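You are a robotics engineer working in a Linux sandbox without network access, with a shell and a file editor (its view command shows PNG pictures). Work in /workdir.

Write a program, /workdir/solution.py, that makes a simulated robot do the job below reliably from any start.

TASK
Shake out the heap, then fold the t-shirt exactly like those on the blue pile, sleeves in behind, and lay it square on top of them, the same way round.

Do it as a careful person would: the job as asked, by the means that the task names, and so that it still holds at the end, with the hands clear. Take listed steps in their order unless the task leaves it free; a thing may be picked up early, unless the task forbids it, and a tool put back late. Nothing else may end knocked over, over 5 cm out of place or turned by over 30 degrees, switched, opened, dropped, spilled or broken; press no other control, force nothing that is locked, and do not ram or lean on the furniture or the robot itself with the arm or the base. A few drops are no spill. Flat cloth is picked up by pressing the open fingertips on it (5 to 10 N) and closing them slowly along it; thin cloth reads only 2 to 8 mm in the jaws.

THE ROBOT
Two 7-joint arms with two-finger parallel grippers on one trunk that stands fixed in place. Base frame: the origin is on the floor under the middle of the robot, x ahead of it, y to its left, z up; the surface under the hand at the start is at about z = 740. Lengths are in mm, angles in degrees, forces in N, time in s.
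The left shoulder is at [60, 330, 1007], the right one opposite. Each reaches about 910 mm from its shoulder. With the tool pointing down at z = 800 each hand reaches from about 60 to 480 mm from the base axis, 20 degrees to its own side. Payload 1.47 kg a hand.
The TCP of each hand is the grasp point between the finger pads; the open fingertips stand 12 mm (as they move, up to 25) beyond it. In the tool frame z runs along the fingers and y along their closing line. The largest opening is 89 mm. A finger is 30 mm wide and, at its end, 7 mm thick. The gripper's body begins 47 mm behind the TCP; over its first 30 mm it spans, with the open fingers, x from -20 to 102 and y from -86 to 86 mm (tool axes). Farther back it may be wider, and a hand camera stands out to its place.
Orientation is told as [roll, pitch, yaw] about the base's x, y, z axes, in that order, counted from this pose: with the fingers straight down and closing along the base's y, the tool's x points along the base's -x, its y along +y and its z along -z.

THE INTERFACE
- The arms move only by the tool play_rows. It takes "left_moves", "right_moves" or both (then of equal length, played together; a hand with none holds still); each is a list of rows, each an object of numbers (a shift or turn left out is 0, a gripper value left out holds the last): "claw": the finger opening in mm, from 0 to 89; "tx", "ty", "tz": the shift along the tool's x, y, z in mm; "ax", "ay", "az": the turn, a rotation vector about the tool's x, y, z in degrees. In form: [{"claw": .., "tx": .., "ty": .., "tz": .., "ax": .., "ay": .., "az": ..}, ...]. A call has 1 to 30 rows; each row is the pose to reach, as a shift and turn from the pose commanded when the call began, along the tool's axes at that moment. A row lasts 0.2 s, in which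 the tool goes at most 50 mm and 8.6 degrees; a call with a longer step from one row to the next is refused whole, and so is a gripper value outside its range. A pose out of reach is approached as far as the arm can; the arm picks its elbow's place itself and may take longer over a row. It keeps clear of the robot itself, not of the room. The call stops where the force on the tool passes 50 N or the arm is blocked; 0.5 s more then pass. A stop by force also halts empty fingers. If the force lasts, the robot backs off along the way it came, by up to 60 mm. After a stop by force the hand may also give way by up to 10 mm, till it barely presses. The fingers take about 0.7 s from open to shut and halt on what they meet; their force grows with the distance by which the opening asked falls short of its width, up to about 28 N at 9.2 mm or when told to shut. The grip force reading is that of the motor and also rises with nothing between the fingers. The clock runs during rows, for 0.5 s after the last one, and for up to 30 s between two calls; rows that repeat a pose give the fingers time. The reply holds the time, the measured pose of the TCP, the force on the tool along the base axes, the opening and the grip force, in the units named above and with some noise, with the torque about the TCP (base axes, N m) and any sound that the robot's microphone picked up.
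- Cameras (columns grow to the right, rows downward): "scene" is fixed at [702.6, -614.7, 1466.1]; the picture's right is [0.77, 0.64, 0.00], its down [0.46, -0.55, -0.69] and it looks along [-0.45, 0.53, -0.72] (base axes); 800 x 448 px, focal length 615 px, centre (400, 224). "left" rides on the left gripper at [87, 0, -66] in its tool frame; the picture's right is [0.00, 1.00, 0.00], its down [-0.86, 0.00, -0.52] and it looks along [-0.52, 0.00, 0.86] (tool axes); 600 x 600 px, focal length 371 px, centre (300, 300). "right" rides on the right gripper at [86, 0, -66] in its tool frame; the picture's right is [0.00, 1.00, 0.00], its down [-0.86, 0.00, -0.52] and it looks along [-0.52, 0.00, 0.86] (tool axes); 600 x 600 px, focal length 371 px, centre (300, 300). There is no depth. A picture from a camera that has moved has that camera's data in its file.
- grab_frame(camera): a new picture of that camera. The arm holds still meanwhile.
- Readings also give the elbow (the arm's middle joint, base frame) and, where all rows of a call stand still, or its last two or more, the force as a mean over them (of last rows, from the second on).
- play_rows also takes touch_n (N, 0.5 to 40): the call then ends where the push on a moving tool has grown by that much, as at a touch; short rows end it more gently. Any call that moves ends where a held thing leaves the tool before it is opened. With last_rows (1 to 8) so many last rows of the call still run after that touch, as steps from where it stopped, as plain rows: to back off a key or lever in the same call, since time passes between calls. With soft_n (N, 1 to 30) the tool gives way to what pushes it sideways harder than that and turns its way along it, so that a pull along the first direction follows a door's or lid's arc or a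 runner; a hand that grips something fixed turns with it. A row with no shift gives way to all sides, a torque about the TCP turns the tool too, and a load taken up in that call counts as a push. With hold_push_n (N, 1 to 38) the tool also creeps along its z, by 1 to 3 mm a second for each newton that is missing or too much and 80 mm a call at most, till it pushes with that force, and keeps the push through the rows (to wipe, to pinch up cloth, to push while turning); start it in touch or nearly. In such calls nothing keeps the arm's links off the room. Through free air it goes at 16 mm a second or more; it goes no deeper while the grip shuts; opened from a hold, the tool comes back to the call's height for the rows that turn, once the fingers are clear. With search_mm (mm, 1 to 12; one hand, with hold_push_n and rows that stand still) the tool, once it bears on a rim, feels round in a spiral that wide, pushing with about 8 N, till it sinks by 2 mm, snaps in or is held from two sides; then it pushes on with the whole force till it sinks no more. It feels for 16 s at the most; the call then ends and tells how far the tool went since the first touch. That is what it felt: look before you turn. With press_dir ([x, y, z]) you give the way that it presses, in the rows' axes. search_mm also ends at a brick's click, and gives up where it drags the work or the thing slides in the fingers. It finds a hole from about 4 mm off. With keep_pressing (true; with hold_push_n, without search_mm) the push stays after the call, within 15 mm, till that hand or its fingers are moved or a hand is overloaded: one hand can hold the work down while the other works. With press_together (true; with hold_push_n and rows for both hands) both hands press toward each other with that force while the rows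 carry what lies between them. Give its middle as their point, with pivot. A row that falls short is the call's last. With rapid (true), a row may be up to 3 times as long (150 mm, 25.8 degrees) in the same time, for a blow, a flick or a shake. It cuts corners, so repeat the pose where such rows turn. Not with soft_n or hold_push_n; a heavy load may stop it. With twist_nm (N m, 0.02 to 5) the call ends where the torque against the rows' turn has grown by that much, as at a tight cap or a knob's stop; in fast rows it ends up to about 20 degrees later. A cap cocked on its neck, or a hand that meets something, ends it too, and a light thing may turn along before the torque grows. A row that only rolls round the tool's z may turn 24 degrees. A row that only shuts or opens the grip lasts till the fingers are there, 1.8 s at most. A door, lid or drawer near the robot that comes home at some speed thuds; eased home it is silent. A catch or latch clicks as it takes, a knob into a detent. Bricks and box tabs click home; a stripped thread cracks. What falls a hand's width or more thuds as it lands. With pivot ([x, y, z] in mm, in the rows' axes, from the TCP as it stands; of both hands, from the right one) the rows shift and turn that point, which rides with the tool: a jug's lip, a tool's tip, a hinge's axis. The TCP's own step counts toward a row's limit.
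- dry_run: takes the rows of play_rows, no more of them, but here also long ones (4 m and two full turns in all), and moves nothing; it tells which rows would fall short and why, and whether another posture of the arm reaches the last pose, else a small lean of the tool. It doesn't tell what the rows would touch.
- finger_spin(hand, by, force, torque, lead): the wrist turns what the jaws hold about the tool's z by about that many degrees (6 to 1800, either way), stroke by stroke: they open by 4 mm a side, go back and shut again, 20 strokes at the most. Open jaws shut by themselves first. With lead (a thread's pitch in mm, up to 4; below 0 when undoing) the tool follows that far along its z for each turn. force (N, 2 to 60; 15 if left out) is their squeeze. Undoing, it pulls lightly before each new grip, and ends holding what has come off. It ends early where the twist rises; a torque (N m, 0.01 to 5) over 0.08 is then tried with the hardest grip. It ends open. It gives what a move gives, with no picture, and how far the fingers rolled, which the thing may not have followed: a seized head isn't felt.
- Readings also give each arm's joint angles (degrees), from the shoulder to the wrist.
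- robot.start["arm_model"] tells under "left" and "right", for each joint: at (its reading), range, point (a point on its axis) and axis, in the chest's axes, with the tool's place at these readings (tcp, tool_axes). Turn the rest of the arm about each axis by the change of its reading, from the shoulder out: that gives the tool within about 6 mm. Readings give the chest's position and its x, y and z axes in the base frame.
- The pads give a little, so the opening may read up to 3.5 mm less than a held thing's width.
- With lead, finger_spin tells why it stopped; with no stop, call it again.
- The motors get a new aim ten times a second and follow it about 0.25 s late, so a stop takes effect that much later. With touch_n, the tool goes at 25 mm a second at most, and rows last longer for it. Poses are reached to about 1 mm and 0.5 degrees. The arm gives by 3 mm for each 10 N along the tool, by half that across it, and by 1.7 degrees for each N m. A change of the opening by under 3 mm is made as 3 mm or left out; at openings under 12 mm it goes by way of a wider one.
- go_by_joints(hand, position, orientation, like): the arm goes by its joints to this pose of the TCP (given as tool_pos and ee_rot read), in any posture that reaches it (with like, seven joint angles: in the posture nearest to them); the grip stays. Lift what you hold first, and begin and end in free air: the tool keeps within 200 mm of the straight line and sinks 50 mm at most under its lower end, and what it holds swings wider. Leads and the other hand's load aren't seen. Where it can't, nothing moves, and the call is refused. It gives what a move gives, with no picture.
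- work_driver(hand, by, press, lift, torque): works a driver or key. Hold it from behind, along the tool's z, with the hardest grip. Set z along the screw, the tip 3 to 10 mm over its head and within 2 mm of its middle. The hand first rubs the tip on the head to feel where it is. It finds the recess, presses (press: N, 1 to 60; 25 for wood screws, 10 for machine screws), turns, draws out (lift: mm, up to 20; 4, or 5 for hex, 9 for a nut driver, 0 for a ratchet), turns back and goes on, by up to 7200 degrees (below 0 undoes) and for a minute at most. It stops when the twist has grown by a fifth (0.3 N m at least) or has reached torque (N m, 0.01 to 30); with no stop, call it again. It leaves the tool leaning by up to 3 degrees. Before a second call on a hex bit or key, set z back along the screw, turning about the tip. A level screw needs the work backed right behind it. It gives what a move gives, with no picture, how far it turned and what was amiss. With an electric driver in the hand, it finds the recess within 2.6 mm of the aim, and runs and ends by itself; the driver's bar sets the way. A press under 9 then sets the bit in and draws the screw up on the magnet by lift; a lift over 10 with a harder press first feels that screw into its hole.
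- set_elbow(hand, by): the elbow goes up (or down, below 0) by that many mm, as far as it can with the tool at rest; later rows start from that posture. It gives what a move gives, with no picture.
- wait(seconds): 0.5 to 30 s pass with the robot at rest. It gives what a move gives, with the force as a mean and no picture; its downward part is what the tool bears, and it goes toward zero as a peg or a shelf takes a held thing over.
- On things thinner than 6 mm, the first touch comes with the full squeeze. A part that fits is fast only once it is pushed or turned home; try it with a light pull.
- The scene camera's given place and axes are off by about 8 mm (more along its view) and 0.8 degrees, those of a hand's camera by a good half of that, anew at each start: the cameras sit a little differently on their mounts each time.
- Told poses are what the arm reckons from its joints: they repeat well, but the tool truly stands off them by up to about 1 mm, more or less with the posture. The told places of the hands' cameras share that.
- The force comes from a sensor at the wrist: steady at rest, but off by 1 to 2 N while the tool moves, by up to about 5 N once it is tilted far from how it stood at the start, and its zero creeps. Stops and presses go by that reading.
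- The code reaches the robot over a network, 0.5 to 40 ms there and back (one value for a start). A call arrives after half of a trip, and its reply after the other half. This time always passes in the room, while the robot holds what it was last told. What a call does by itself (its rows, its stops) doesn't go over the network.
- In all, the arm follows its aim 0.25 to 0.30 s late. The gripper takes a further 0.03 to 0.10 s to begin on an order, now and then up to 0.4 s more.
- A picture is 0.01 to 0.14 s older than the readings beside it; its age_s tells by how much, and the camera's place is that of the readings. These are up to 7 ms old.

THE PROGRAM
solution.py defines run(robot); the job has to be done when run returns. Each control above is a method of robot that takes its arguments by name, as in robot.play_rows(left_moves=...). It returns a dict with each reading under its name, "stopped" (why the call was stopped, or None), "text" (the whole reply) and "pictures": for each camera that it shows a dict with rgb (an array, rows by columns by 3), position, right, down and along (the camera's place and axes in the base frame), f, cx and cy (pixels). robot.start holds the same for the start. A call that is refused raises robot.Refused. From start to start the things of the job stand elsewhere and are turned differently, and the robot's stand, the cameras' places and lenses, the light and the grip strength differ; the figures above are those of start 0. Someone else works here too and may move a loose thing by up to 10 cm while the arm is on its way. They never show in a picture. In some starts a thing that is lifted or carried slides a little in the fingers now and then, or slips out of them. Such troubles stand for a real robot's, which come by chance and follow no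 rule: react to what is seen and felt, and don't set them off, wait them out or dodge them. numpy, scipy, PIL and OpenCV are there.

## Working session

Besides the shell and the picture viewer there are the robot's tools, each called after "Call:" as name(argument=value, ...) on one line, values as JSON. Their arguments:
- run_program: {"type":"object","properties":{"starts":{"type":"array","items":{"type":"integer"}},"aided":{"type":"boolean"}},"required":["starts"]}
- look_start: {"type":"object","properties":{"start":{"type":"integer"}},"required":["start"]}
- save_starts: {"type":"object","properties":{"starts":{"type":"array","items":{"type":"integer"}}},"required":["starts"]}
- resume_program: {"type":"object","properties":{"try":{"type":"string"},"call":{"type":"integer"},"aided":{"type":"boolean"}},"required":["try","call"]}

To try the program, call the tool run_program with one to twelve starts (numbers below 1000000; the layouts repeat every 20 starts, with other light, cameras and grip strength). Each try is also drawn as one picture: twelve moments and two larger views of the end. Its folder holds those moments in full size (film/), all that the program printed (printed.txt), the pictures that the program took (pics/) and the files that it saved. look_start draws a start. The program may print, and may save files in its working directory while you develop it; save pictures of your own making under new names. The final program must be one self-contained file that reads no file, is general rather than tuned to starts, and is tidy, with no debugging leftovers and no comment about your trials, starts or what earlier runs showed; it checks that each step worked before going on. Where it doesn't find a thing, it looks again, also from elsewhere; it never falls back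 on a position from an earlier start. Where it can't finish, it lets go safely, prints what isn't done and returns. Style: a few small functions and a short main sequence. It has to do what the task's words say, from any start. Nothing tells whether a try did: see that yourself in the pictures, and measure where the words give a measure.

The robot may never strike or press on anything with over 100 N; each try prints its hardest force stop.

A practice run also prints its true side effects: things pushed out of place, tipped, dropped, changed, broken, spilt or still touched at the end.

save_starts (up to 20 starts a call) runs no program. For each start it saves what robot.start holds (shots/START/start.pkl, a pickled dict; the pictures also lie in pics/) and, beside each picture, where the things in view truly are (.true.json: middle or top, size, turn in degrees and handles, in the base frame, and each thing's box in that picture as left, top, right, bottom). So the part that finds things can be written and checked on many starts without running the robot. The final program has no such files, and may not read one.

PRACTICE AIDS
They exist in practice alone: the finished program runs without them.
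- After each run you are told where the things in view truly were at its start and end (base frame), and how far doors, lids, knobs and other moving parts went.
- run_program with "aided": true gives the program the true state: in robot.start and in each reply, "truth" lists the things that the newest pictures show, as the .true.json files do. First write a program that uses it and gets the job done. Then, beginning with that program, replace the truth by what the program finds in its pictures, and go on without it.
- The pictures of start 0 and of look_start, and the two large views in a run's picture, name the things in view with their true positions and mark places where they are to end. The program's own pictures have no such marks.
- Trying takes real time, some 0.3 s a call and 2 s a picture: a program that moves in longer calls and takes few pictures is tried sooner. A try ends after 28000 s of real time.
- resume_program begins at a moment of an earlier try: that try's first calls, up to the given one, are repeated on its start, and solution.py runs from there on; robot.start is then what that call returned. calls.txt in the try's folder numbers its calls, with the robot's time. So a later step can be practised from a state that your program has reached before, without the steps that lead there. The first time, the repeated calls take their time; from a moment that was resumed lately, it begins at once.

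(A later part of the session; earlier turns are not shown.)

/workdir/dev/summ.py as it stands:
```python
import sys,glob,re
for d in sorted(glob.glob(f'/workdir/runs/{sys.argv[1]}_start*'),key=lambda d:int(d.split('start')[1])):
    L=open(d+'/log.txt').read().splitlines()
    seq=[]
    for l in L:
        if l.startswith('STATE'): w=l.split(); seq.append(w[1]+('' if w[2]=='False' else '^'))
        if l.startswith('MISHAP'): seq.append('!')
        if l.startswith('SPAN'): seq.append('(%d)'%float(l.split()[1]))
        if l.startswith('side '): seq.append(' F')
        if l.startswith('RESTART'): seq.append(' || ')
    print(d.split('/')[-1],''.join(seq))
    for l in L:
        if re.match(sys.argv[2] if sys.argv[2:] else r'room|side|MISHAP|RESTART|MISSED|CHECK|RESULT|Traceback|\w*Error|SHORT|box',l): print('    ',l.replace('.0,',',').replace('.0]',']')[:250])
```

```bash
cd /workdir; python3 dev/summ.py 065; for s in 103 102 110 112 114 115 117 119 108 109 111 113; do echo == $s; grep -E "^(CHECK|RESULT|RESTART|MISHAP|LANDING|MISSED|SHORT|side|box|neck_of|lean)" runs/065_start$s/log.txt | cut -c1-330; done
```

```text
065_start102 ssS(460)R(310)T(242)H^(291)V^(403)H(305)N^(312) F F
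     room 182.0 -62 -828.0
     side -1 [674.93, -309.93] -2.14 4.62 [-2.21, 146.68] [[162, 182], [190, 202], [176, 190], [156, 159], [157, 157], [159, 157], [161, 158]] neck [-0, 13]
     side 1 [694.83, -204.64] -4.3 4.29 [-4.81, 145.74] [[81, 166], [84, 235], [86, 202], [88, 154], [89, 158], [87, 161], [81, 160]] neck [-0, 6]
     box [713.33, -205.54] -1.4 [183.46, 437.48] [-0.4, 149.62] [[78, 88], [81, 91], [86, 91], [92, 90], [90, 89], [89, 85], [88, 83]] neck [4, 15]
     CHECK [9.14, 10.24] [-98.28, -116.51] [105.13, 126.89] 691 [-1.02, 32.99] 596 [4.46, 36.97] [191.99, 233.29]
     RESULT {'corners': [[-104, 107], [87, 110], [81, -97], [-74, -98]], 'neck': [5, -105], 'own': [[-48, -56], [43, -29], [25, -40], [-22, -28]], 'top': 826, 'est': [[-8, -0], -2]}
065_start103 sS(451)R^(458)H(296)V^(460)H(296)N^(298) F F
     room 188.0 -142.0 -872.0
     side -1 [667.73, -379.72] 0.16 4.7 [1.73, 145.61] [[154, 170], [168, 198], [164, 200], [156, 158], [159, 157], [159, 155], [161, 155]] neck [1, 11]
     side 1 [670.47, -256.55] -3.57 11.64 [-0.44, 148.35] [[93, 181], [92, 238], [89, 204], [85, 161], [81, 158], [81, 158], [78, 158]] neck [-13, 13]
     box [681.64, -248.46] 0.37 [166.91, 426.16] [7.16, 141.3] [[81, 81], [83, 81], [82, 81], [82, 82], [82, 82], [83, 83], [83, 83]] neck [6, 13]
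     CHECK [5.2, 10.62] [-95.77, -119.75] [99.25, 125.39] 552 [14.05, 18.33] 535 [5.87, 36.52] [188.1, 229.53]
     RESULT {'corners': [[-90, 104], [79, 114], [99, -103], [-85, -107]], 'neck': [12, -109], 'own': [[-63, -38], [27, -34], [11, -48], [-15, -22]], 'top': 822, 'est': [[-7, 0], -2]}
065_start108 ssS(425)sS(522)r^(483)H(309)V^(479)H(305)N^(307) F F
     room 186.0 -68.0 -826.0
     side -1 [668.66, -298.76] 0.63 4.8 [4.09, 148.27] [[167, 171], [182, 204], [199, 183], [157, 159], [156, 158], [159, 155], [159, 155]] neck [1, 12]
     side 1 [677.94, -192.4] -1.24 4.39 [2.11, 144.01] [[76, 171], [76, 238], [79, 205], [80, 159], [80, 160], [81, 159], [80, 159]] neck [-3, 12]
     box [684, -205] 0.0 [178, 432] [-2.7, 143.22] [[83, 85], [85, 87], [85, 87], [87, 87], [89, 89], [89, 89], [87, 89]] neck [-10, 14]
     CHECK [9, 13] [-103, -116] [103, 128] 651 [1.11, 26.98] 578 [3.02, 37.44] [188, 230]
     RESULT {'corners': [[81, 116], [98, -93], [-86, -107], [-88, 113]], 'neck': [1, -104], 'own': [[-99, -11], [59, -32], [21, -29], [-13, -30]], 'top': 819, 'est': [[-1, -3], -1]}
065_start109 sS(429)R^(291)r(431)s^S(496)R(405)h^(309)T(234)H^(291)V^(390)H(283)N^(295) F F || s^S^(424)R^(277)T(247)H^(281)V^(355)H(307)N^(313) F F || 
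     room 178.0 -74.0 -828.0
     side -1 [672.63, -312] -0.93 5.59 [3.44, 146.24] [[161, 171], [172, 208], [165, 181], [158, 160], [159, 159], [160, 160], [163, 159]] neck [-5, 10]
     side 1 [684.14, -197.69] -2.86 7.16 [-0.42, 142.2] [[86, 177], [86, 236], [85, 207], [85, 158], [85, 159], [83, 160], [78, 157]] neck [-10, 8]
     box [688, -192] 0.0 [176, 436] [5.9, 140.06] [[82, 84], [82, 86], [84, 86], [84, 86], [86, 88], [86, 88], [88, 88]] neck [-1, 8]
     CHECK [7.67, 11.62] [-94.48, -121.09] [102.07, 126.97] 632 [7.68, 19.91] 562 [4.65, 35.75] [188.79, 230.7]
     RESULT {'corners': [[-82, 121], [80, 119], [96, -97], [-90, -104]], 'neck': [-4, -106], 'own': [[-48, -46], [43, -15], [34, -24], [-13, -14]], 'top': 820, 'est': [[-6, 4], -1]}
     RESTART forced
     side -1 [672.65, -330.5] -0.56 6.64 [-0.29, 152.29] [[172, 174], [195, 195], [179, 173], [160, 160], [160, 160], [159, 159], [160, 158]] neck [6, 10]
     side 1 [683.87, -164.2] 4.87 16.35 [14.05, 155.63] [[59, 165], [73, 218], [80, 195], [85, 170], [86, 163], [90, 155], [98, 150]] neck [29, 15]
     RESTART the shirt does not lie straight for folding
065_start110 ssS^(463)R^(409)R(360)s^S^(511)R^(470)H(295)V^(468)H(306)N^(307) F F
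     room 182.0 -86.0 -830.0
     side -1 [677.42, -324.3] -0.53 6.63 [1.73, 147.92] [[160, 170], [207, 191], [175, 197], [158, 158], [158, 158], [159, 159], [161, 160]] neck [-8, 11]
     side 1 [676.62, -188.52] -0.24 8.36 [-0.03, 146.65] [[88, 180], [88, 244], [86, 204], [84, 158], [85, 159], [87, 159], [85, 161]] neck [-10, 14]
     box [671.7, -187.28] 2.17 [172.29, 435.68] [12.51, 143.75] [[78, 85], [82, 83], [81, 83], [80, 84], [85, 84], [85, 84], [85, 86]] neck [10, 11]
     CHECK [-0.93, 8.48] [-87.16, -120.56] [92.85, 123.78] 691 [20.14, 20.04] 584 [5.35, 36.48] [187.56, 230.6]
     RESULT {'corners': [[-92, 104], [80, 112], [89, -105], [-79, -104]], 'neck': [18, -104], 'own': [[-37, -42], [39, -38], [31, -39], [-9, -35]], 'top': 825, 'est': [[-6, 2], -2]}
065_start111 ssS(405)R(322)R(323)sS(501)R(459)H(308)T(239)H^(255)V^(378)H(314)s^sS(382)r(373)H^(274)V^(411)H(303)N^(293) F F || s^sS(423)R^(422)H(295)V^(444)H(303)N^(295) F F || 
     room 186.0 -62 -774.0
     side -1 [669.66, -293.6] 0.99 4.23 [6.78, 145.88] [[161, 175], [179, 202], [181, 196], [156, 159], [159, 158], [160, 157], [161, 158]] neck [1, 9]
     side 1 [673.12, -198.06] -0.85 7.46 [0.91, 147.3] [[89, 181], [89, 242], [88, 206], [89, 155], [88, 158], [87, 159], [84, 160]] neck [-11, 12]
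     box [668.67, -198.99] 0.9 [177.54, 425.92] [7.03, 142.77] [[84, 88], [85, 87], [86, 85], [89, 86], [88, 87], [87, 88], [88, 89]] neck [8, 10]
     CHECK [21.67, 16.18] [-97.67, -113.75] [118.06, 132.57] 648 [14.71, 34.22] 587 [2.19, 35.64] [192.78, 232.79]
     RESULT {'corners': [[-97, 109], [76, 128], [119, -74], [-94, -92]], 'neck': [26, -96], 'own': [[-54, -36], [83, -35], [29, -42], [11, -34]], 'top': 821, 'est': [[-3, 1], -2]}
     RESTART the shirt does not lie square on the pile
     side -1 [659.6, -313.4] -0.66 6.35 [3.12, 143.76] [[157, 179], [178, 194], [172, 164], [159, 153], [158, 154], [159, 155], [159, 155]] neck [5, 10]
     side 1 [676.09, -166.09] 4.08 18.29 [22.75, 152.37] [[52, 164], [61, 227], [67, 197], [75, 169], [82, 160], [88, 156], [89, 150]] neck [32, 19]
     RESTART the shirt does not lie straight for folding
065_start112 ssS(449)R(258)T(287)H^(253)V^(404)H(286)N^(302)!ssS(484)R(361)R(356)s^S(473)R(333)R^(426)s^S(521)R^(458)H(309)V^(494)H(304) || s^S^(475)R(268)V^(437)h^(293)N^(297) F F
     room 186.0 -62 -824.0
     MISHAP the shirt slipped out of the fingers
     RESTART the shirt does not come to lie open
     side -1 [663.38, -312.97] 0.34 11.16 [-1.94, 140.08] [[151, 169], [184, 232], [182, 202], [158, 152], [159, 149], [159, 147], [157, 149]] neck [3, 10]
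     side 1 [664.91, -195] -2.26 9.36 [2.48, 145.84] [[81, 182], [79, 243], [81, 206], [80, 158], [81, 157], [80, 159], [77, 159]] neck [-3, 17]
     box [668.38, -204.38] -0.4 [176.76, 430.79] [0.94, 138.65] [[84, 88], [82, 88], [83, 85], [87, 85], [88, 84], [88, 86], [88, 82]] neck [-2, 12]
     CHECK [5, 11] [-93, -110] [101, 128] 576 [0.34, 26.34] 537 [3.07, 39.4] [192, 234]
     RESULT {'corners': [[-91, 114], [81, 113], [92, -93], [-86, -100]], 'neck': [3, -100], 'own': [[-46, -54], [46, -30], [51, -46], [8, -29]], 'top': 819, 'est': [[-5, -3], -1]}
065_start113 ssS(481)R(361)H^(277)V^(434)H(283)N^(297) F F || s^s^S(451)r^(468)r^(508)s^S^(505)R^(451)H(306)V^(440)H(300)N^(306) F F || 
     room 288.0 -62 -780.0
     side -1 [749.29, -296.94] 1.39 7.22 [-1.8, 145.27] [[166, 170], [194, 195], [189, 181], [155, 156], [156, 154], [158, 153], [159, 153]] neck [-0, 13]
     side 1 [760.77, -195.34] -2.58 7.25 [-2.54, 141.32] [[85, 179], [85, 238], [82, 204], [82, 159], [79, 157], [78, 159], [75, 161]] neck [-7, 14]
     box [778, -201] 0.0 [178, 438] [-4.66, 143.13] [[89, 75], [87, 89], [89, 79], [89, 83], [87, 83], [87, 83], [87, 83]] neck [-11, 16]
     RESTART a move was refused: row 1 steps farther than a row can; nothing moved
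     side -1 [742.39, -292.32] 2.97 4.81 [5.11, 145.96] [[174, 159], [196, 200], [165, 190], [157, 158], [158, 159], [158, 160], [160, 159]] neck [-4, 9]
     side 1 [763.05, -181.58] 2.11 3.85 [-0.68, 145.84] [[80, 164], [86, 238], [88, 203], [90, 156], [90, 160], [88, 160], [84, 154]] neck [-5, 7]
     box [782.45, -180.4] 3.65 [177.51, 439.74] [5.45, 150.33] [[78, 81], [82, 85], [83, 87], [86, 89], [89, 88], [87, 88], [80, 88]] neck [2, 13]
     RESTART a move was refused: row 1 steps farther than a row can; nothing moved
065_start114 ssS(490)R(277)T(247)H^(272)V^(367)H(308)N^(309) F F
     room 182.0 -62 -778.0
     side -1 [677.52, -299.24] 2.44 5.17 [-2.62, 147.85] [[172, 178], [190, 208], [182, 174], [157, 157], [158, 157], [159, 156], [161, 158]] neck [5, 12]
     side 1 [675.76, -190.07] 0.98 7.87 [-4.53, 144.86] [[87, 189], [88, 240], [89, 203], [88, 156], [85, 157], [80, 160], [81, 163]] neck [-10, 15]
     box [672.37, -196.68] 1.97 [176.03, 438.29] [5.49, 146.08] [[85, 80], [85, 88], [87, 80], [87, 82], [85, 83], [85, 85], [87, 88]] neck [2, 14]
     CHECK [3.58, 12.84] [-91, -117.21] [99.16, 129.32] 673 [13.27, 26.11] 587 [3.11, 38.03] [191.15, 232.97]
     RESULT {'corners': [[78, 126], [94, -98], [-65, -107], [-94, 108]], 'neck': [16, -98], 'own': [[-44, -50], [46, -36], [8, -45], [1, -38]], 'top': 823, 'est': [[-3, 0], -1]}
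065_start115 sS(510)R(460)H(302)T(246)H^(292)V^(423)H(296)N^(299) F F
     room 184.0 -62.0 -830.0
     side -1 [666.43, -315.37] -2.7 4.42 [3.06, 148.48] [[165, 172], [184, 200], [182, 198], [159, 160], [160, 159], [159, 157], [161, 154]] neck [-7, 11]
     side 1 [697.02, -201.03] -3.38 4.02 [1.01, 147.18] [[74, 167], [77, 242], [78, 207], [78, 157], [78, 161], [78, 160], [79, 157]] neck [-2, 8]
     box [701.19, -216.27] -3.67 [176.23, 437.1] [-1.15, 151.03] [[81, 85], [85, 83], [86, 83], [88, 85], [86, 86], [86, 87], [88, 87]] neck [-0, 12]
     CHECK [2.02, 5.66] [-94.08, -114.22] [96.85, 121.06] 621 [-1.51, 31.18] 541 [5.59, 36.56] [189.67, 230.82]
     RESULT {'corners': [[-100, 107], [78, 113], [83, -98], [-87, -95]], 'neck': [-1, -104], 'own': [[-48, -42], [39, -34], [18, -32], [2, -9]], 'top': 827, 'est': [[-4, -1], -2]}
065_start117 sS(475)R^(484)H(296)V^(492)H(297)N^(307) F F || s^s^S^(452)r^(380)sS(496)R^(489)H(296)V^(488)H(298)N^(308) F F
     room 178.0 -106.0 -836.0
     side -1 [672.36, -353.25] -0.39 4.74 [1.24, 147.38] [[167, 171], [228, 198], [186, 204], [160, 160], [159, 159], [157, 159], [157, 160]] neck [6, 10]
     side 1 [680.67, -228.41] -5.55 9.07 [0.96, 131.42] [[85, 178], [86, 243], [87, 204], [85, 152], [83, 157], [82, 160], [83, 161]] neck [-12, 21]
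     box [697.68, -213.86] 0.31 [200.08, 439.43] [19.16, 129.5] [[66, 100], [75, 94], [83, 91], [91, 91], [93, 91], [96, 94], [100, 100]] neck [10, 22]
     CHECK [9.05, 15.87] [-103.64, -118.47] [103.64, 131.32] 649 [21.67, 7.72] 563 [3.29, 36.98] [189.18, 230.91]
     RESULT {'corners': [[91, 113], [100, -104], [-68, -97], [-89, 123]], 'neck': [7, -102], 'own': [[-92, -20], [33, -11], [18, -31], [-14, -3]], 'top': 824, 'est': [[-0, 2], 0]}
     RESTART the shirt does not lie square on the pile
     side -1 [674.21, -359.42] -2.53 3.51 [1.14, 151.17] [[169, 175], [186, 218], [200, 186], [159, 161], [160, 160], [161, 159], [160, 157]] neck [-2, 10]
     side 1 [687.69, -225.99] -3.23 6.74 [-4.13, 154.47] [[83, 170], [82, 243], [82, 203], [84, 160], [82, 159], [83, 159], [80, 159]] neck [-6, 10]
     box [702.34, -240.37] -3.22 [174.67, 450.82] [-2.27, 157.46] [[86, 77], [87, 86], [83, 86], [82, 87], [86, 87], [87, 87], [80, 87]] neck [-9, 11]
     CHECK [13.88, 11.38] [-108.6, -112.57] [87.65, 126.97] 624 [-2.19, 39.18] 560 [3.42, 37.25] [189.44, 231.17]
     RESULT {'corners': [[83, 107], [78, -90], [-84, -84], [-92, 114]], 'neck': [3, -103], 'own': [[-33, -38], [14, -18], [10, -39], [-34, -28]], 'top': 829, 'est': [[-0, 2], 0]}
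065_start119 sS(476)R^(473)H(305)V^(487)H(302)N^(298) F F
     room 180.0 -68.0 -828.0
     side -1 [672.96, -315.83] -0.17 3.65 [3.5, 146.12] [[160, 168], [175, 193], [171, 199], [159, 159], [157, 159], [159, 157], [159, 159]] neck [3, 11]
     side 1 [677.7, -197.91] -1.92 7.27 [0.76, 145.44] [[87, 182], [86, 246], [86, 208], [87, 158], [86, 158], [85, 160], [81, 162]] neck [-6, 14]
     box [690, -202] 0.0 [176, 438] [6.63, 142.07] [[84, 82], [84, 84], [84, 84], [86, 86], [88, 86], [88, 88], [86, 88]] neck [2, 12]
     CHECK [11.48, 10.38] [-87.91, -125.14] [105.22, 120.74] 597 [13.1, 14.51] 539 [4.17, 37.15] [187.47, 229.5]
     RESULT {'corners': [[85, 116], [107, -98], [-86, -108], [-88, 109]], 'neck': [12, -114], 'own': [[-37, -50], [45, -22], [23, -33], [-13, -36]], 'top': 821, 'est': [[-1, -2], -1]}
== 103
side -1 [667.73, -379.72] 0.16 4.7 [1.73, 145.61] [[154, 170], [168, 198], [164, 200], [156, 158], [159, 157], [159, 155], [161, 155]] neck [1.0, 11.0]
side 1 [670.47, -256.55] -3.57 11.64 [-0.44, 148.35] [[93, 181], [92, 238], [89, 204], [85, 161], [81, 158], [81, 158], [78, 158]] neck [-13.0, 13.0]
box [681.64, -248.46] 0.37 [166.91, 426.16] [7.16, 141.3] [[81, 81], [83, 81], [82, 81], [82, 82], [82, 82], [83, 83], [83, 83]] neck [6.0, 13.0]
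neck_of 4.53
lean 22 -5.0 {'left': -50.09, 'right': 50.15}
CHECK [5.2, 10.62] [-95.77, -119.75] [99.25, 125.39] 552 [14.05, 18.33] 535 [5.87, 36.52] [188.1, 229.53]
RESULT {'corners': [[-90.0, 104.0], [79.0, 114.0], [99.0, -103.0], [-85.0, -107.0]], 'neck': [12.0, -109.0], 'own': [[-63.0, -38.0], [27.0, -34.0], [11.0, -48.0], [-15.0, -22.0]], 'top': 822.0, 'est': [[-7.0, 0.0], -2]}
== 102
side -1 [674.93, -309.93] -2.14 4.62 [-2.21, 146.68] [[162, 182], [190, 202], [176, 190], [156, 159], [157, 157], [159, 157], [161, 158]] neck [-0.0, 13.0]
side 1 [694.83, -204.64] -4.3 4.29 [-4.81, 145.74] [[81, 166], [84, 235], [86, 202], [88, 154], [89, 158], [87, 161], [81, 160]] neck [-0.0, 6.0]
box [713.33, -205.54] -1.4 [183.46, 437.48] [-0.4, 149.62] [[78, 88], [81, 91], [86, 91], [92, 90], [90, 89], [89, 85], [88, 83]] neck [4.0, 15.0]
neck_of 4.58
lean 22 7.21 {'left': -59.73, 'right': 58.75}
CHECK [9.14, 10.24] [-98.28, -116.51] [105.13, 126.89] 691 [-1.02, 32.99] 596 [4.46, 36.97] [191.99, 233.29]
RESULT {'corners': [[-104.0, 107.0], [87.0, 110.0], [81.0, -97.0], [-74.0, -98.0]], 'neck': [5.0, -105.0], 'own': [[-48.0, -56.0], [43.0, -29.0], [25.0, -40.0], [-22.0, -28.0]], 'top': 826.0, 'est': [[-8.0, -0.0], -2]}
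== 110
side -1 [677.42, -324.3] -0.53 6.63 [1.73, 147.92] [[160, 170], [207, 191], [175, 197], [158, 158], [158, 158], [159, 159], [161, 160]] neck [-8.0, 11.0]
side 1 [676.62, -188.52] -0.24 8.36 [-0.03, 146.65] [[88, 180], [88, 244], [86, 204], [84, 158], [85, 159], [87, 159], [85, 161]] neck [-10.0, 14.0]
box [671.7, -187.28] 2.17 [172.29, 435.68] [12.51, 143.75] [[78, 85], [82, 83], [81, 83], [80, 84], [85, 84], [85, 84], [85, 86]] neck [10.0, 11.0]
neck_of 9.73
lean 22 2.27 {'left': -51.04, 'right': 53.14}
CHECK [-0.93, 8.48] [-87.16, -120.56] [92.85, 123.78] 691 [20.14, 20.04] 584 [5.35, 36.48] [187.56, 230.6]
RESULT {'corners': [[-92.0, 104.0], [80.0, 112.0], [89.0, -105.0], [-79.0, -104.0]], 'neck': [18.0, -104.0], 'own': [[-37.0, -42.0], [39.0, -38.0], [31.0, -39.0], [-9.0, -35.0]], 'top': 825.0, 'est': [[-6.0, 2.0], -2]}
== 112
MISHAP the shirt slipped out of the fingers
RESTART the shirt does not come to lie open
side -1 [663.38, -312.97] 0.34 11.16 [-1.94, 140.08] [[151, 169], [184, 232], [182, 202], [158, 152], [159, 149], [159, 147], [157, 149]] neck [3.0, 10.0]
side 1 [664.91, -195.0] -2.26 9.36 [2.48, 145.84] [[81, 182], [79, 243], [81, 206], [80, 158], [81, 157], [80, 159], [77, 159]] neck [-3.0, 17.0]
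box [668.38, -204.38] -0.4 [176.76, 430.79] [0.94, 138.65] [[84, 88], [82, 88], [83, 85], [87, 85], [88, 84], [88, 86], [88, 82]] neck [-2.0, 12.0]
neck_of 2.63
lean 18 3.29 {'left': -54.74, 'right': 53.45}
CHECK [5.0, 11.0] [-93.0, -110.0] [101.0, 128.0] 576 [0.34, 26.34] 537 [3.07, 39.4] [192.0, 234.0]
RESULT {'corners': [[-91.0, 114.0], [81.0, 113.0], [92.0, -93.0], [-86.0, -100.0]], 'neck': [3.0, -100.0], 'own': [[-46.0, -54.0], [46.0, -30.0], [51.0, -46.0], [8.0, -29.0]], 'top': 819.0, 'est': [[-5.0, -3.0], -1]}
== 114
side -1 [677.52, -299.24] 2.44 5.17 [-2.62, 147.85] [[172, 178], [190, 208], [182, 174], [157, 157], [158, 157], [159, 156], [161, 158]] neck [5.0, 12.0]
side 1 [675.76, -190.07] 0.98 7.87 [-4.53, 144.86] [[87, 189], [88, 240], [89, 203], [88, 156], [85, 157], [80, 160], [81, 163]] neck [-10.0, 15.0]
box [672.37, -196.68] 1.97 [176.03, 438.29] [5.49, 146.08] [[85, 80], [85, 88], [87, 80], [87, 82], [85, 83], [85, 85], [87, 88]] neck [2.0, 14.0]
neck_of 0.24
lean 10 8.0 {'left': -55.05, 'right': 50.5}
CHECK [3.58, 12.84] [-91.0, -117.21] [99.16, 129.32] 673 [13.27, 26.11] 587 [3.11, 38.03] [191.15, 232.97]
RESULT {'corners': [[78.0, 126.0], [94.0, -98.0], [-65.0, -107.0], [-94.0, 108.0]], 'neck': [16.0, -98.0], 'own': [[-44.0, -50.0], [46.0, -36.0], [8.0, -45.0], [1.0, -38.0]], 'top': 823.0, 'est': [[-3.0, 0.0], -1]}
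== 115
side -1 [666.43, -315.37] -2.7 4.42 [3.06, 148.48] [[165, 172], [184, 200], [182, 198], [159, 160], [160, 159], [159, 157], [161, 154]] neck [-7.0, 11.0]
side 1 [697.02, -201.03] -3.38 4.02 [1.01, 147.18] [[74, 167], [77, 242], [78, 207], [78, 157], [78, 161], [78, 160], [79, 157]] neck [-2.0, 8.0]
box [701.19, -216.27] -3.67 [176.23, 437.1] [-1.15, 151.03] [[81, 85], [85, 83], [86, 83], [88, 85], [86, 86], [86, 87], [88, 87]] neck [-0.0, 12.0]
neck_of -0.19
lean 22 3.33 {'left': -56.11, 'right': 54.17}
CHECK [2.02, 5.66] [-94.08, -114.22] [96.85, 121.06] 621 [-1.51, 31.18] 541 [5.59, 36.56] [189.67, 230.82]
RESULT {'corners': [[-100.0, 107.0], [78.0, 113.0], [83.0, -98.0], [-87.0, -95.0]], 'neck': [-1.0, -104.0], 'own': [[-48.0, -42.0], [39.0, -34.0], [18.0, -32.0], [2.0, -9.0]], 'top': 827.0, 'est': [[-4.0, -1.0], -2]}
== 117
side -1 [672.36, -353.25] -0.39 4.74 [1.24, 147.38] [[167, 171], [228, 198], [186, 204], [160, 160], [159, 159], [157, 159], [157, 160]] neck [6.0, 10.0]
side 1 [680.67, -228.41] -5.55 9.07 [0.96, 131.42] [[85, 178], [86, 243], [87, 204], [85, 152], [83, 157], [82, 160], [83, 161]] neck [-12.0, 21.0]
box [697.68, -213.86] 0.31 [200.08, 439.43] [19.16, 129.5] [[66, 100], [75, 94], [83, 91], [91, 91], [93, 91], [96, 94], [100, 100]] neck [10.0, 22.0]
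neck_of 7.12
lean 18 -2.49 {'left': -59.19, 'right': 58.97}
CHECK [9.05, 15.87] [-103.64, -118.47] [103.64, 131.32] 649 [21.67, 7.72] 563 [3.29, 36.98] [189.18, 230.91]
RESULT {'corners': [[91.0, 113.0], [100.0, -104.0], [-68.0, -97.0], [-89.0, 123.0]], 'neck': [7.0, -102.0], 'own': [[-92.0, -20.0], [33.0, -11.0], [18.0, -31.0], [-14.0, -3.0]], 'top': 824.0, 'est': [[-0.0, 2.0], 0]}
RESTART the shirt does not lie square on the pile
side -1 [674.21, -359.42] -2.53 3.51 [1.14, 151.17] [[169, 175], [186, 218], [200, 186], [159, 161], [160, 160], [161, 159], [160, 157]] neck [-2.0, 10.0]
side 1 [687.69, -225.99] -3.23 6.74 [-4.13, 154.47] [[83, 170], [82, 243], [82, 203], [84, 160], [82, 159], [83, 159], [80, 159]] neck [-6.0, 10.0]
box [702.34, -240.37] -3.22 [174.67, 450.82] [-2.27, 157.46] [[86, 77], [87, 86], [83, 86], [82, 87], [86, 87], [87, 87], [80, 87]] neck [-9.0, 11.0]
neck_of -7.06
lean 22 -2.49 {'left': -50.4, 'right': 55.33}
CHECK [13.88, 11.38] [-108.6, -112.57] [87.65, 126.97] 624 [-2.19, 39.18] 560 [3.42, 37.25] [189.44, 231.17]
RESULT {'corners': [[83.0, 107.0], [78.0, -90.0], [-84.0, -84.0], [-92.0, 114.0]], 'neck': [3.0, -103.0], 'own': [[-33.0, -38.0], [14.0, -18.0], [10.0, -39.0], [-34.0, -28.0]], 'top': 829.0, 'est': [[-0.0, 2.0], 0]}
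== 119
side -1 [672.96, -315.83] -0.17 3.65 [3.5, 146.12] [[160, 168], [175, 193], [171, 199], [159, 159], [157, 159], [159, 157], [159, 159]] neck [3.0, 11.0]
side 1 [677.7, -197.91] -1.92 7.27 [0.76, 145.44] [[87, 182], [86, 246], [86, 208], [87, 158], [86, 158], [85, 160], [81, 162]] neck [-6.0, 14.0]
box [690.0, -202.0] 0.0 [176.0, 438.0] [6.63, 142.07] [[84, 82], [84, 84], [84, 84], [86, 86], [88, 86], [88, 88], [86, 88]] neck [2.0, 12.0]
neck_of 6.0
lean 22 4.12 {'left': -56.0, 'right': 54.0}
CHECK [11.48, 10.38] [-87.91, -125.14] [105.22, 120.74] 597 [13.1, 14.51] 539 [4.17, 37.15] [187.47, 229.5]
RESULT {'corners': [[85.0, 116.0], [107.0, -98.0], [-86.0, -108.0], [-88.0, 109.0]], 'neck': [12.0, -114.0], 'own': [[-37.0, -50.0], [45.0, -22.0], [23.0, -33.0], [-13.0, -36.0]], 'top': 821.0, 'est': [[-1.0, -2.0], -1]}
== 108
side -1 [668.66, -298.76] 0.63 4.8 [4.09, 148.27] [[167, 171], [182, 204], [199, 183], [157, 159], [156, 158], [159, 155], [159, 155]] neck [1.0, 12.0]
side 1 [677.94, -192.4] -1.24 4.39 [2.11, 144.01] [[76, 171], [76, 238], [79, 205], [80, 159], [80, 160], [81, 159], [80, 159]] neck [-3.0, 12.0]
box [684.0, -205.0] 0.0 [178.0, 432.0] [-2.7, 143.22] [[83, 85], [85, 87], [85, 87], [87, 87], [89, 89], [89, 89], [87, 89]] neck [-10.0, 14.0]
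neck_of -6.0
lean 10 8.0 {'left': -55.0, 'right': 55.0}
CHECK [9.0, 13.0] [-103.0, -116.0] [103.0, 128.0] 651 [1.11, 26.98] 578 [3.02, 37.44] [188.0, 230.0]
RESULT {'corners': [[81.0, 116.0], [98.0, -93.0], [-86.0, -107.0], [-88.0, 113.0]], 'neck': [1.0, -104.0], 'own': [[-99.0, -11.0], [59.0, -32.0], [21.0, -29.0], [-13.0, -30.0]], 'top': 819.0, 'est': [[-1.0, -3.0], -1]}
== 109
side -1 [672.63, -312.0] -0.93 5.59 [3.44, 146.24] [[161, 171], [172, 208], [165, 181], [158, 160], [159, 159], [160, 160], [163, 159]] neck [-5.0, 10.0]
side 1 [684.14, -197.69] -2.86 7.16 [-0.42, 142.2] [[86, 177], [86, 236], [85, 207], [85, 158], [85, 159], [83, 160], [78, 157]] neck [-10.0, 8.0]
box [688.0, -192.0] 0.0 [176.0, 436.0] [5.9, 140.06] [[82, 84], [82, 86], [84, 86], [84, 86], [86, 88], [86, 88], [88, 88]] neck [-1.0, 8.0]
neck_of -1.0
lean 22 5.08 {'left': -52.0, 'right': 56.0}
CHECK [7.67, 11.62] [-94.48, -121.09] [102.07, 126.97] 632 [7.68, 19.91] 562 [4.65, 35.75] [188.79, 230.7]
RESULT {'corners': [[-82.0, 121.0], [80.0, 119.0], [96.0, -97.0], [-90.0, -104.0]], 'neck': [-4.0, -106.0], 'own': [[-48.0, -46.0], [43.0, -15.0], [34.0, -24.0], [-13.0, -14.0]], 'top': 820.0, 'est': [[-6.0, 4.0], -1]}
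RESTART forced
side -1 [672.65, -330.5] -0.56 6.64 [-0.29, 152.29] [[172, 174], [195, 195], [179, 173], [160, 160], [160, 160], [159, 159], [160, 158]] neck [6.0, 10.0]
side 1 [683.87, -164.2] 4.87 16.35 [14.05, 155.63] [[59, 165], [73, 218], [80, 195], [85, 170], [86, 163], [90, 155], [98, 150]] neck [29.0, 15.0]
RESTART the shirt does not lie straight for folding
== 111
side -1 [669.66, -293.6] 0.99 4.23 [6.78, 145.88] [[161, 175], [179, 202], [181, 196], [156, 159], [159, 158], [160, 157], [161, 158]] neck [1.0, 9.0]
side 1 [673.12, -198.06] -0.85 7.46 [0.91, 147.3] [[89, 181], [89, 242], [88, 206], [89, 155], [88, 158], [87, 159], [84, 160]] neck [-11.0, 12.0]
box [668.67, -198.99] 0.9 [177.54, 425.92] [7.03, 142.77] [[84, 88], [85, 87], [86, 85], [89, 86], [88, 87], [87, 88], [88, 89]] neck [8.0, 10.0]
neck_of 5.0
lean 22 4.9 {'left': -56.77, 'right': 54.99}
CHECK [21.67, 16.18] [-97.67, -113.75] [118.06, 132.57] 648 [14.71, 34.22] 587 [2.19, 35.64] [192.78, 232.79]
RESULT {'corners': [[-97.0, 109.0], [76.0, 128.0], [119.0, -74.0], [-94.0, -92.0]], 'neck': [26.0, -96.0], 'own': [[-54.0, -36.0], [83.0, -35.0], [29.0, -42.0], [11.0, -34.0]], 'top': 821.0, 'est': [[-3.0, 1.0], -2]}
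RESTART the shirt does not lie square on the pile
side -1 [659.6, -313.4] -0.66 6.35 [3.12, 143.76] [[157, 179], [178, 194], [172, 164], [159, 153], [158, 154], [159, 155], [159, 155]] neck [5.0, 10.0]
side 1 [676.09, -166.09] 4.08 18.29 [22.75, 152.37] [[52, 164], [61, 227], [67, 197], [75, 169], [82, 160], [88, 156], [89, 150]] neck [32.0, 19.0]
RESTART the shirt does not lie straight for folding
== 113
side -1 [749.29, -296.94] 1.39 7.22 [-1.8, 145.27] [[166, 170], [194, 195], [189, 181], [155, 156], [156, 154], [158, 153], [159, 153]] neck [-0.0, 13.0]
side 1 [760.77, -195.34] -2.58 7.25 [-2.54, 141.32] [[85, 179], [85, 238], [82, 204], [82, 159], [79, 157], [78, 159], [75, 161]] neck [-7.0, 14.0]
box [778.0, -201.0] 0.0 [178.0, 438.0] [-4.66, 143.13] [[89, 75], [87, 89], [89, 79], [89, 83], [87, 83], [87, 83], [87, 83]] neck [-11.0, 16.0]
neck_of -9.0
RESTART a move was refused: row 1 steps farther than a row can; nothing moved
side -1 [742.39, -292.32] 2.97 4.81 [5.11, 145.96] [[174, 159], [196, 200], [165, 190], [157, 158], [158, 159], [158, 160], [160, 159]] neck [-4.0, 9.0]
side 1 [763.05, -181.58] 2.11 3.85 [-0.68, 145.84] [[80, 164], [86, 238], [88, 203], [90, 156], [90, 160], [88, 160], [84, 154]] neck [-5.0, 7.0]
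box [782.45, -180.4] 3.65 [177.51, 439.74] [5.45, 150.33] [[78, 81], [82, 85], [83, 87], [86, 89], [89, 88], [87, 88], [80, 88]] neck [2.0, 13.0]
neck_of 4.31
RESTART a move was refused: row 1 steps farther than a row can; nothing moved
```

```bash
cd /workdir; O=-f python3 dev/show4.py 065_start103 065_start102 065_start110 065_start112 065_start114 065_start115 065_start117 065_start119 065_start108 065_start111 065_start109; cat dev/show4.py
```

```text
"""usage: show4.py run_start... -> /tmp/m.png: a row a try: scene snaps and the check views, turned to the pile's axes"""
import sys,re,glob,numpy as np,cv2
rows=[]
for d in sys.argv[1:]:
    L=open(f'/workdir/runs/{d}/log.txt').read().splitlines(); T=[]; last=None
    for l in L:
        m=re.match(r'#(\d+) look',l)
        if m: last=int(m[1])
        n=[float(x) for x in re.findall(r"-?\d+\.?\d*",l)]
        if l.startswith('pile?') and 150<n[3]<300 and n[4]<300: pile=n
        if l.startswith('CHECK'):
            im=cv2.imread(f'/workdir/runs/{d}/raw_{last:03d}.png'); a=np.radians(pile[2]); s=0.9
            j,i=np.meshgrid((np.arange(340)-170)*s,(np.arange(340)-170)*s)
            x=pile[0]+j*np.sin(a)-i*np.cos(a); y=pile[1]-j*np.cos(a)-i*np.sin(a)
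            t=cv2.remap(im,((y+950)/2).astype('f4'),((x-150)/2).astype('f4'),cv2.INTER_CUBIC)
            t=np.clip(t*1.35,0,255).astype('u1')
            for u in(-94,94):
                for v in(-114,114): cv2.drawMarker(t,(int(170+u/s),int(170+v/s)),(0,255,255),cv2.MARKER_CROSS,10)
            cv2.putText(t,d,(3,335),0,0.4,(0,255,255)); T.append(t)
    if '-s' in __import__('os').environ.get('O',''):
        T=[cv2.resize(cv2.imread(f)[0:400,300:700],(340,340)) for f in sorted(glob.glob(f'/workdir/runs/{d}/snap*'))]+T
    rows.append(T)
if '-f' in __import__('os').environ.get('O',''):
    A=sum(rows,[]); rows=[A[k:k+4] for k in range(0,len(A),4)]
M=np.zeros((340*len(rows),340*max(map(len,rows)),3),'u1')
for r,T in enumerate(rows):
    for c,t in enumerate(T): M[340*r:340*r+340,340*c:340*c+340]=t
cv2.imwrite('/tmp/m.png',M)
```

View /tmp/m.png

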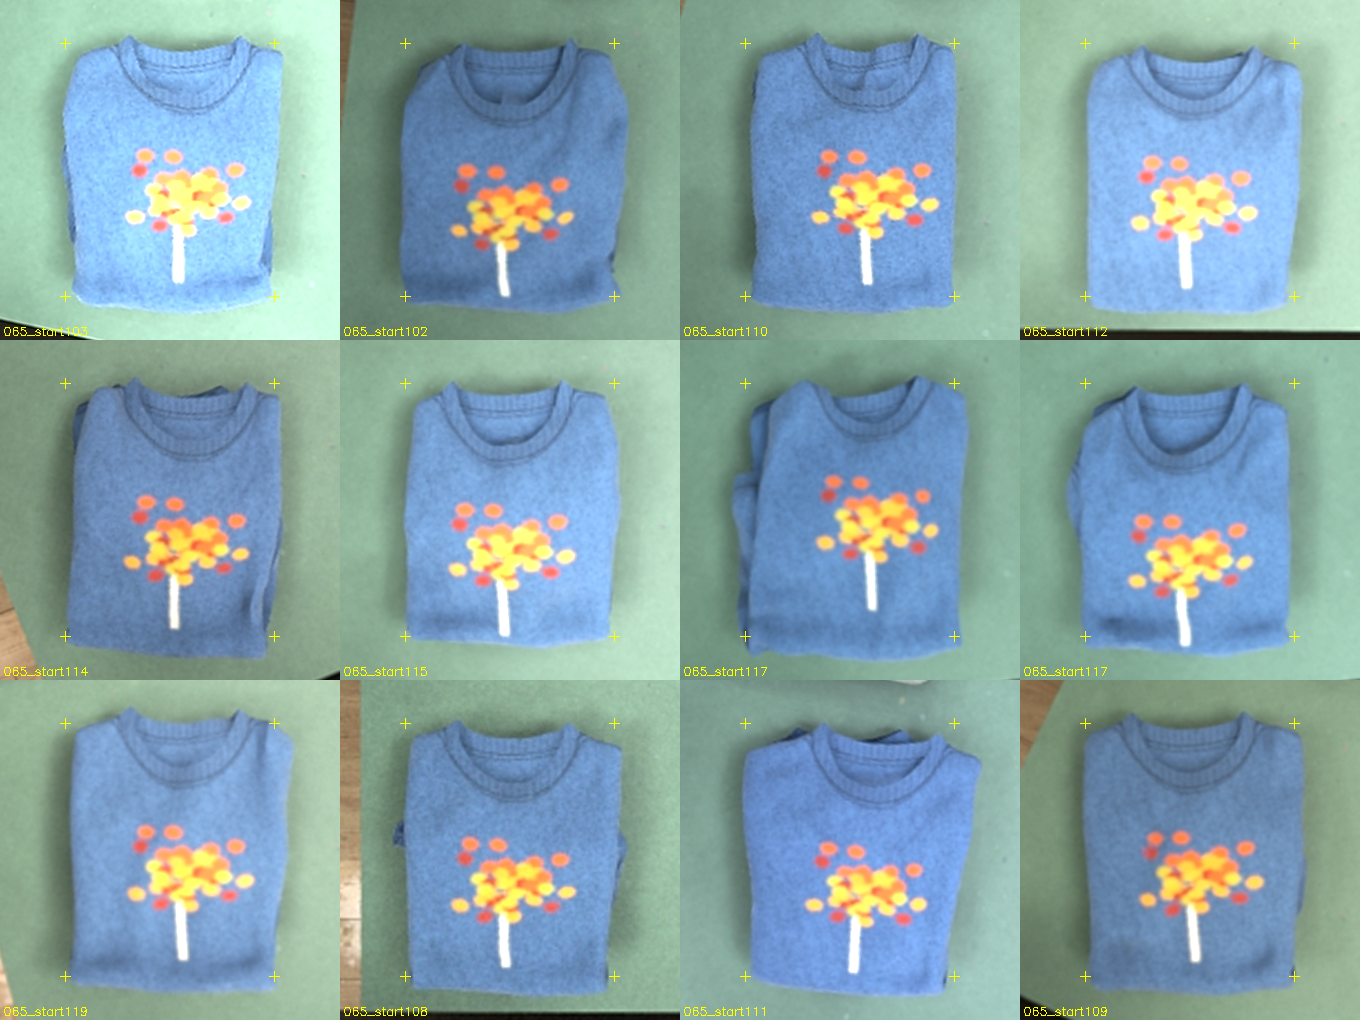

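```bash
cd /workdir; grep -n -B14 "RESTART a move" runs/065_start113/log.txt | cut -c1-300; cat dev/show.py
```

```text
244-#202 [2018s 469]  claw89  | l [380, 267, 341] F[-0.1, -0.1, 0.4] w88.7 g0 j[46, -41, -23, 128, -17, 80, 13]
245-#203 [2019s 470]  claw89  | r [475, -192, 566] F[-0.1, 0.6, 0.3] w88.7 g0 j[-12, -5, 31, 64, -4, 101, 18]
246-#204 look [[[348.0, -173.0, 742.0], [366.0, -222.0, 745.0], [679.0, -284.0, 741.0], [649.0, -247.0, 745.0]], [762.0, -190.0, 742.0], 0.49, 779.0]
247-box [778.0, -201.0] 0.0 [178.0, 438.0] [-4.66, 143.13] [[89, 75], [87, 89], [89, 79], [89, 83], [87, 83], [87, 83], [87, 83]] neck [-11.0, 16.0]
248-neck_of -9.0
249-#205 [2022s 474]  claw54  | r [545, -252, 80] F[0.1, 0.7, 0.5] w53.9 g0 j[-21, 14, 26, 123, 16, 43, 82]
250-#206 [2025s 478]  claw54  | l [543, -143, 81] F[0.0, -0.1, 0.3] w53.9 g0 j[51, 49, -11, 66, 10, 66, 129]
251-#207 [2026s 480]   | l [542, -145, 40] F[-0.3, -0.1, 0.2] w53.9 g0 j[51, 52, -11, 68, 10, 60, 129] | r [543, -251, 40] F[-0.1, 0.2, 0.0] w53.9 g0 j[-23, 19, 28, 125, 13, 37, 83]
252-#208 [2035s 482] touch_n stopped in row 2 (left hand): touch; the commanded pose now li | l [543, -145, 3] F[0.0, -0.2, 1.8] w53.9 g0 j[51, 55, -10, 69, 11, 57, 129]
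253-#209 [2053s 484] hold_push_n press_dir claw[40, 26, 0]  | l [543, -146, 5] F[-0.3, -0.1, 6.8] w7.1 g24 j[51, 55, -10, 68, 11, 57, 129]
254-#210 [2077s 487] touch_n stopped in row 2 (right hand): touch; the commanded pose now l | r [542, -252, -1] F[0.1, 0.3, 2.4] w53.9 g0 j[-21, 25, 26, 126, 12, 31, 82]
255-#211 [2139s 494] hold_push_n press_dir claw[40, 26, 0]  | r [543, -252, 2] F[0.2, 0.7, 6.5] w5.9 g5 j[-21, 25, 26, 126, 12, 32, 83]
256-#212 [2146s 495]  claw0  | l [543, -146, 6] F[0.3, -0.2, 1.9] w6.8 g24 j[51, 55, -10, 68, 11, 57, 129] | r [543, -252, 2] F[0.4, 0.9, 6.2] w5.9 g4 j[-21, 25, 26, 126, 12, 32, 83]
257-#213 [2178s 498]   | l [576, -139, 252] F[0.1, -0.3, 0.1] w6.8 g24 j[42, 56, -8, 25, 13, 93, 129] | r [579, -258, 270] F[-0.1, 0.3, -0.2] w5.3 g3 j[-28, 9, 27, 98, 22, 75, 83]
258:RESTART a move was refused: row 1 steps farther than a row can; nothing moved
--
570-#471 [4303s 1138]  claw89  | l [379, 269, 341] F[-0.3, 0.3, -0.4] w88.7 g0 j[43, -41, -21, 129, -16, 80, 12]
571-#472 [4304s 1140]  claw89  | r [476, -192, 564] F[-0.4, -0.4, 0.0] w88.7 g0 j[0, -5, 20, 65, -5, 100, 18]
572-#473 look [[[350.0, -185.0, 742.0], [357.0, -233.0, 745.0], [685.0, -258.0, 743.0], [661.0, -214.0, 741.0]], [770.0, -183.0, 742.0], 0.5, 775.0]
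573-box [782.45, -180.4] 3.65 [177.51, 439.74] [5.45, 150.33] [[78, 81], [82, 85], [83, 87], [86, 89], [89, 88], [87, 88], [80, 88]] neck [2.0, 13.0]
574-neck_of 4.31
575-#474 [4307s 1144]  claw54  | r [550, -253, 80] F[0.2, 0.2, 0.7] w53.9 g0 j[-12, 15, 17, 121, 18, 46, 78]
576-#475 [4309s 1148]  claw54  | l [542, -140, 78] F[-0.4, 0.3, -0.6] w53.9 g0 j[50, 48, -9, 67, 8, 65, 133]
577-#476 [4310s 1149]   | l [545, -142, 43] F[-0.1, 0.3, -0.1] w53.9 g0 j[50, 51, -9, 68, 9, 61, 134] | r [552, -252, 40] F[-0.3, -0.3, -0.2] w53.9 g0 j[-12, 20, 16, 122, 18, 40, 76]
578-#477 [4317s 1152] touch_n stopped in row 2 (left hand): touch; the commanded pose now li | l [545, -141, 1] F[-0.2, 0.3, 1.6] w53.9 g0 j[50, 54, -9, 70, 9, 56, 133]
579-#478 [4351s 1158] hold_push_n press_dir claw[40, 26, 0]  | l [545, -142, 2] F[-0.6, -0.5, 6.5] w5.9 g4 j[50, 54, -9, 70, 9, 56, 133]
580-#479 [4365s 1161] touch_n stopped in row 2 (right hand): touch; the commanded pose now l | r [552, -252, 1] F[-0.7, -0.4, 2.3] w53.9 g0 j[-11, 25, 16, 122, 18, 35, 75]
581-#480 [4406s 1167] hold_push_n press_dir claw[40, 26, 0]  | r [553, -252, 4] F[-1.2, 0.1, 7.0] w8.1 g8 j[-11, 25, 16, 122, 18, 35, 74]
582-#481 [4415s 1169]  claw0  | l [545, -142, 3] F[0.3, -0.2, 3.4] w5.6 g3 j[50, 54, -9, 70, 9, 55, 133] | r [553, -252, 4] F[-1.3, 0.1, 7.2] w8.1 g8 j[-11, 25, 16, 122, 18, 35, 74]
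583-#482 [4435s 1172]   | l [580, -132, 260] F[0.0, 0.0, -0.5] w3.7 g28 j[41, 58, -7, 21, 13, 95, 133] | r [587, -254, 269] F[-0.3, 0.2, -0.8] w7.8 g6 j[-16, 12, 15, 94, 22, 77, 80]
584:RESTART a move was refused: row 1 steps farther than a row can; nothing moved
"""usage: show.py run_start... -> /tmp/m.png: one row a try, with the plan views of the folding and the scene snaps"""
import sys,re
from PIL import Image, ImageDraw
rows=[]
for d in sys.argv[1:]:
    L=open(f'/workdir/runs/{d}/log.txt').read().splitlines(); tiles=[]; last=None; pile=(374,12)
    for l in L:
        m=re.match(r'#(\d+) look',l)
        if m: last=int(m[1])
        n=[float(x) for x in re.findall(r"-?\d+\.?\d*",l)]
        def plan(yc,x0,w,h):
            return Image.open(f'/workdir/runs/{d}/raw_{last:03d}.png').crop((int((yc-w/2+950)/2),int((x0-150)/2),int((yc+w/2+950)/2),int((x0+h-150)/2))).resize((int(w*400/h),400),Image.LANCZOS)
        if l.startswith('side -1'): tiles.append(plan(n[2],190,520,520))
        if l.startswith('side 1'): tiles.append(plan(n[2]-70,190,400,520))
        if l.startswith('box'): tiles.append(plan(n[1],190,300,520))
        if l.startswith('pile?') and n[4]<300: pile=n
        if l.startswith('CHECK'): tiles.append(plan(pile[1],pile[0]-170,340,340))
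    M=Image.new('RGB',(sum(t.width for t in tiles) or 1,400)); x=0
    for t in tiles: M.paste(t,(x,0)); x+=t.width
    ImageDraw.Draw(M).text((3,388),d,fill=(255,255,0)); rows.append(M)
W=max(r.width for r in rows); M=Image.new('RGB',(W,400*len(rows)))
for k,r in enumerate(rows): M.paste(r,(0,400*k))
M.save('/tmp/m.png')
```

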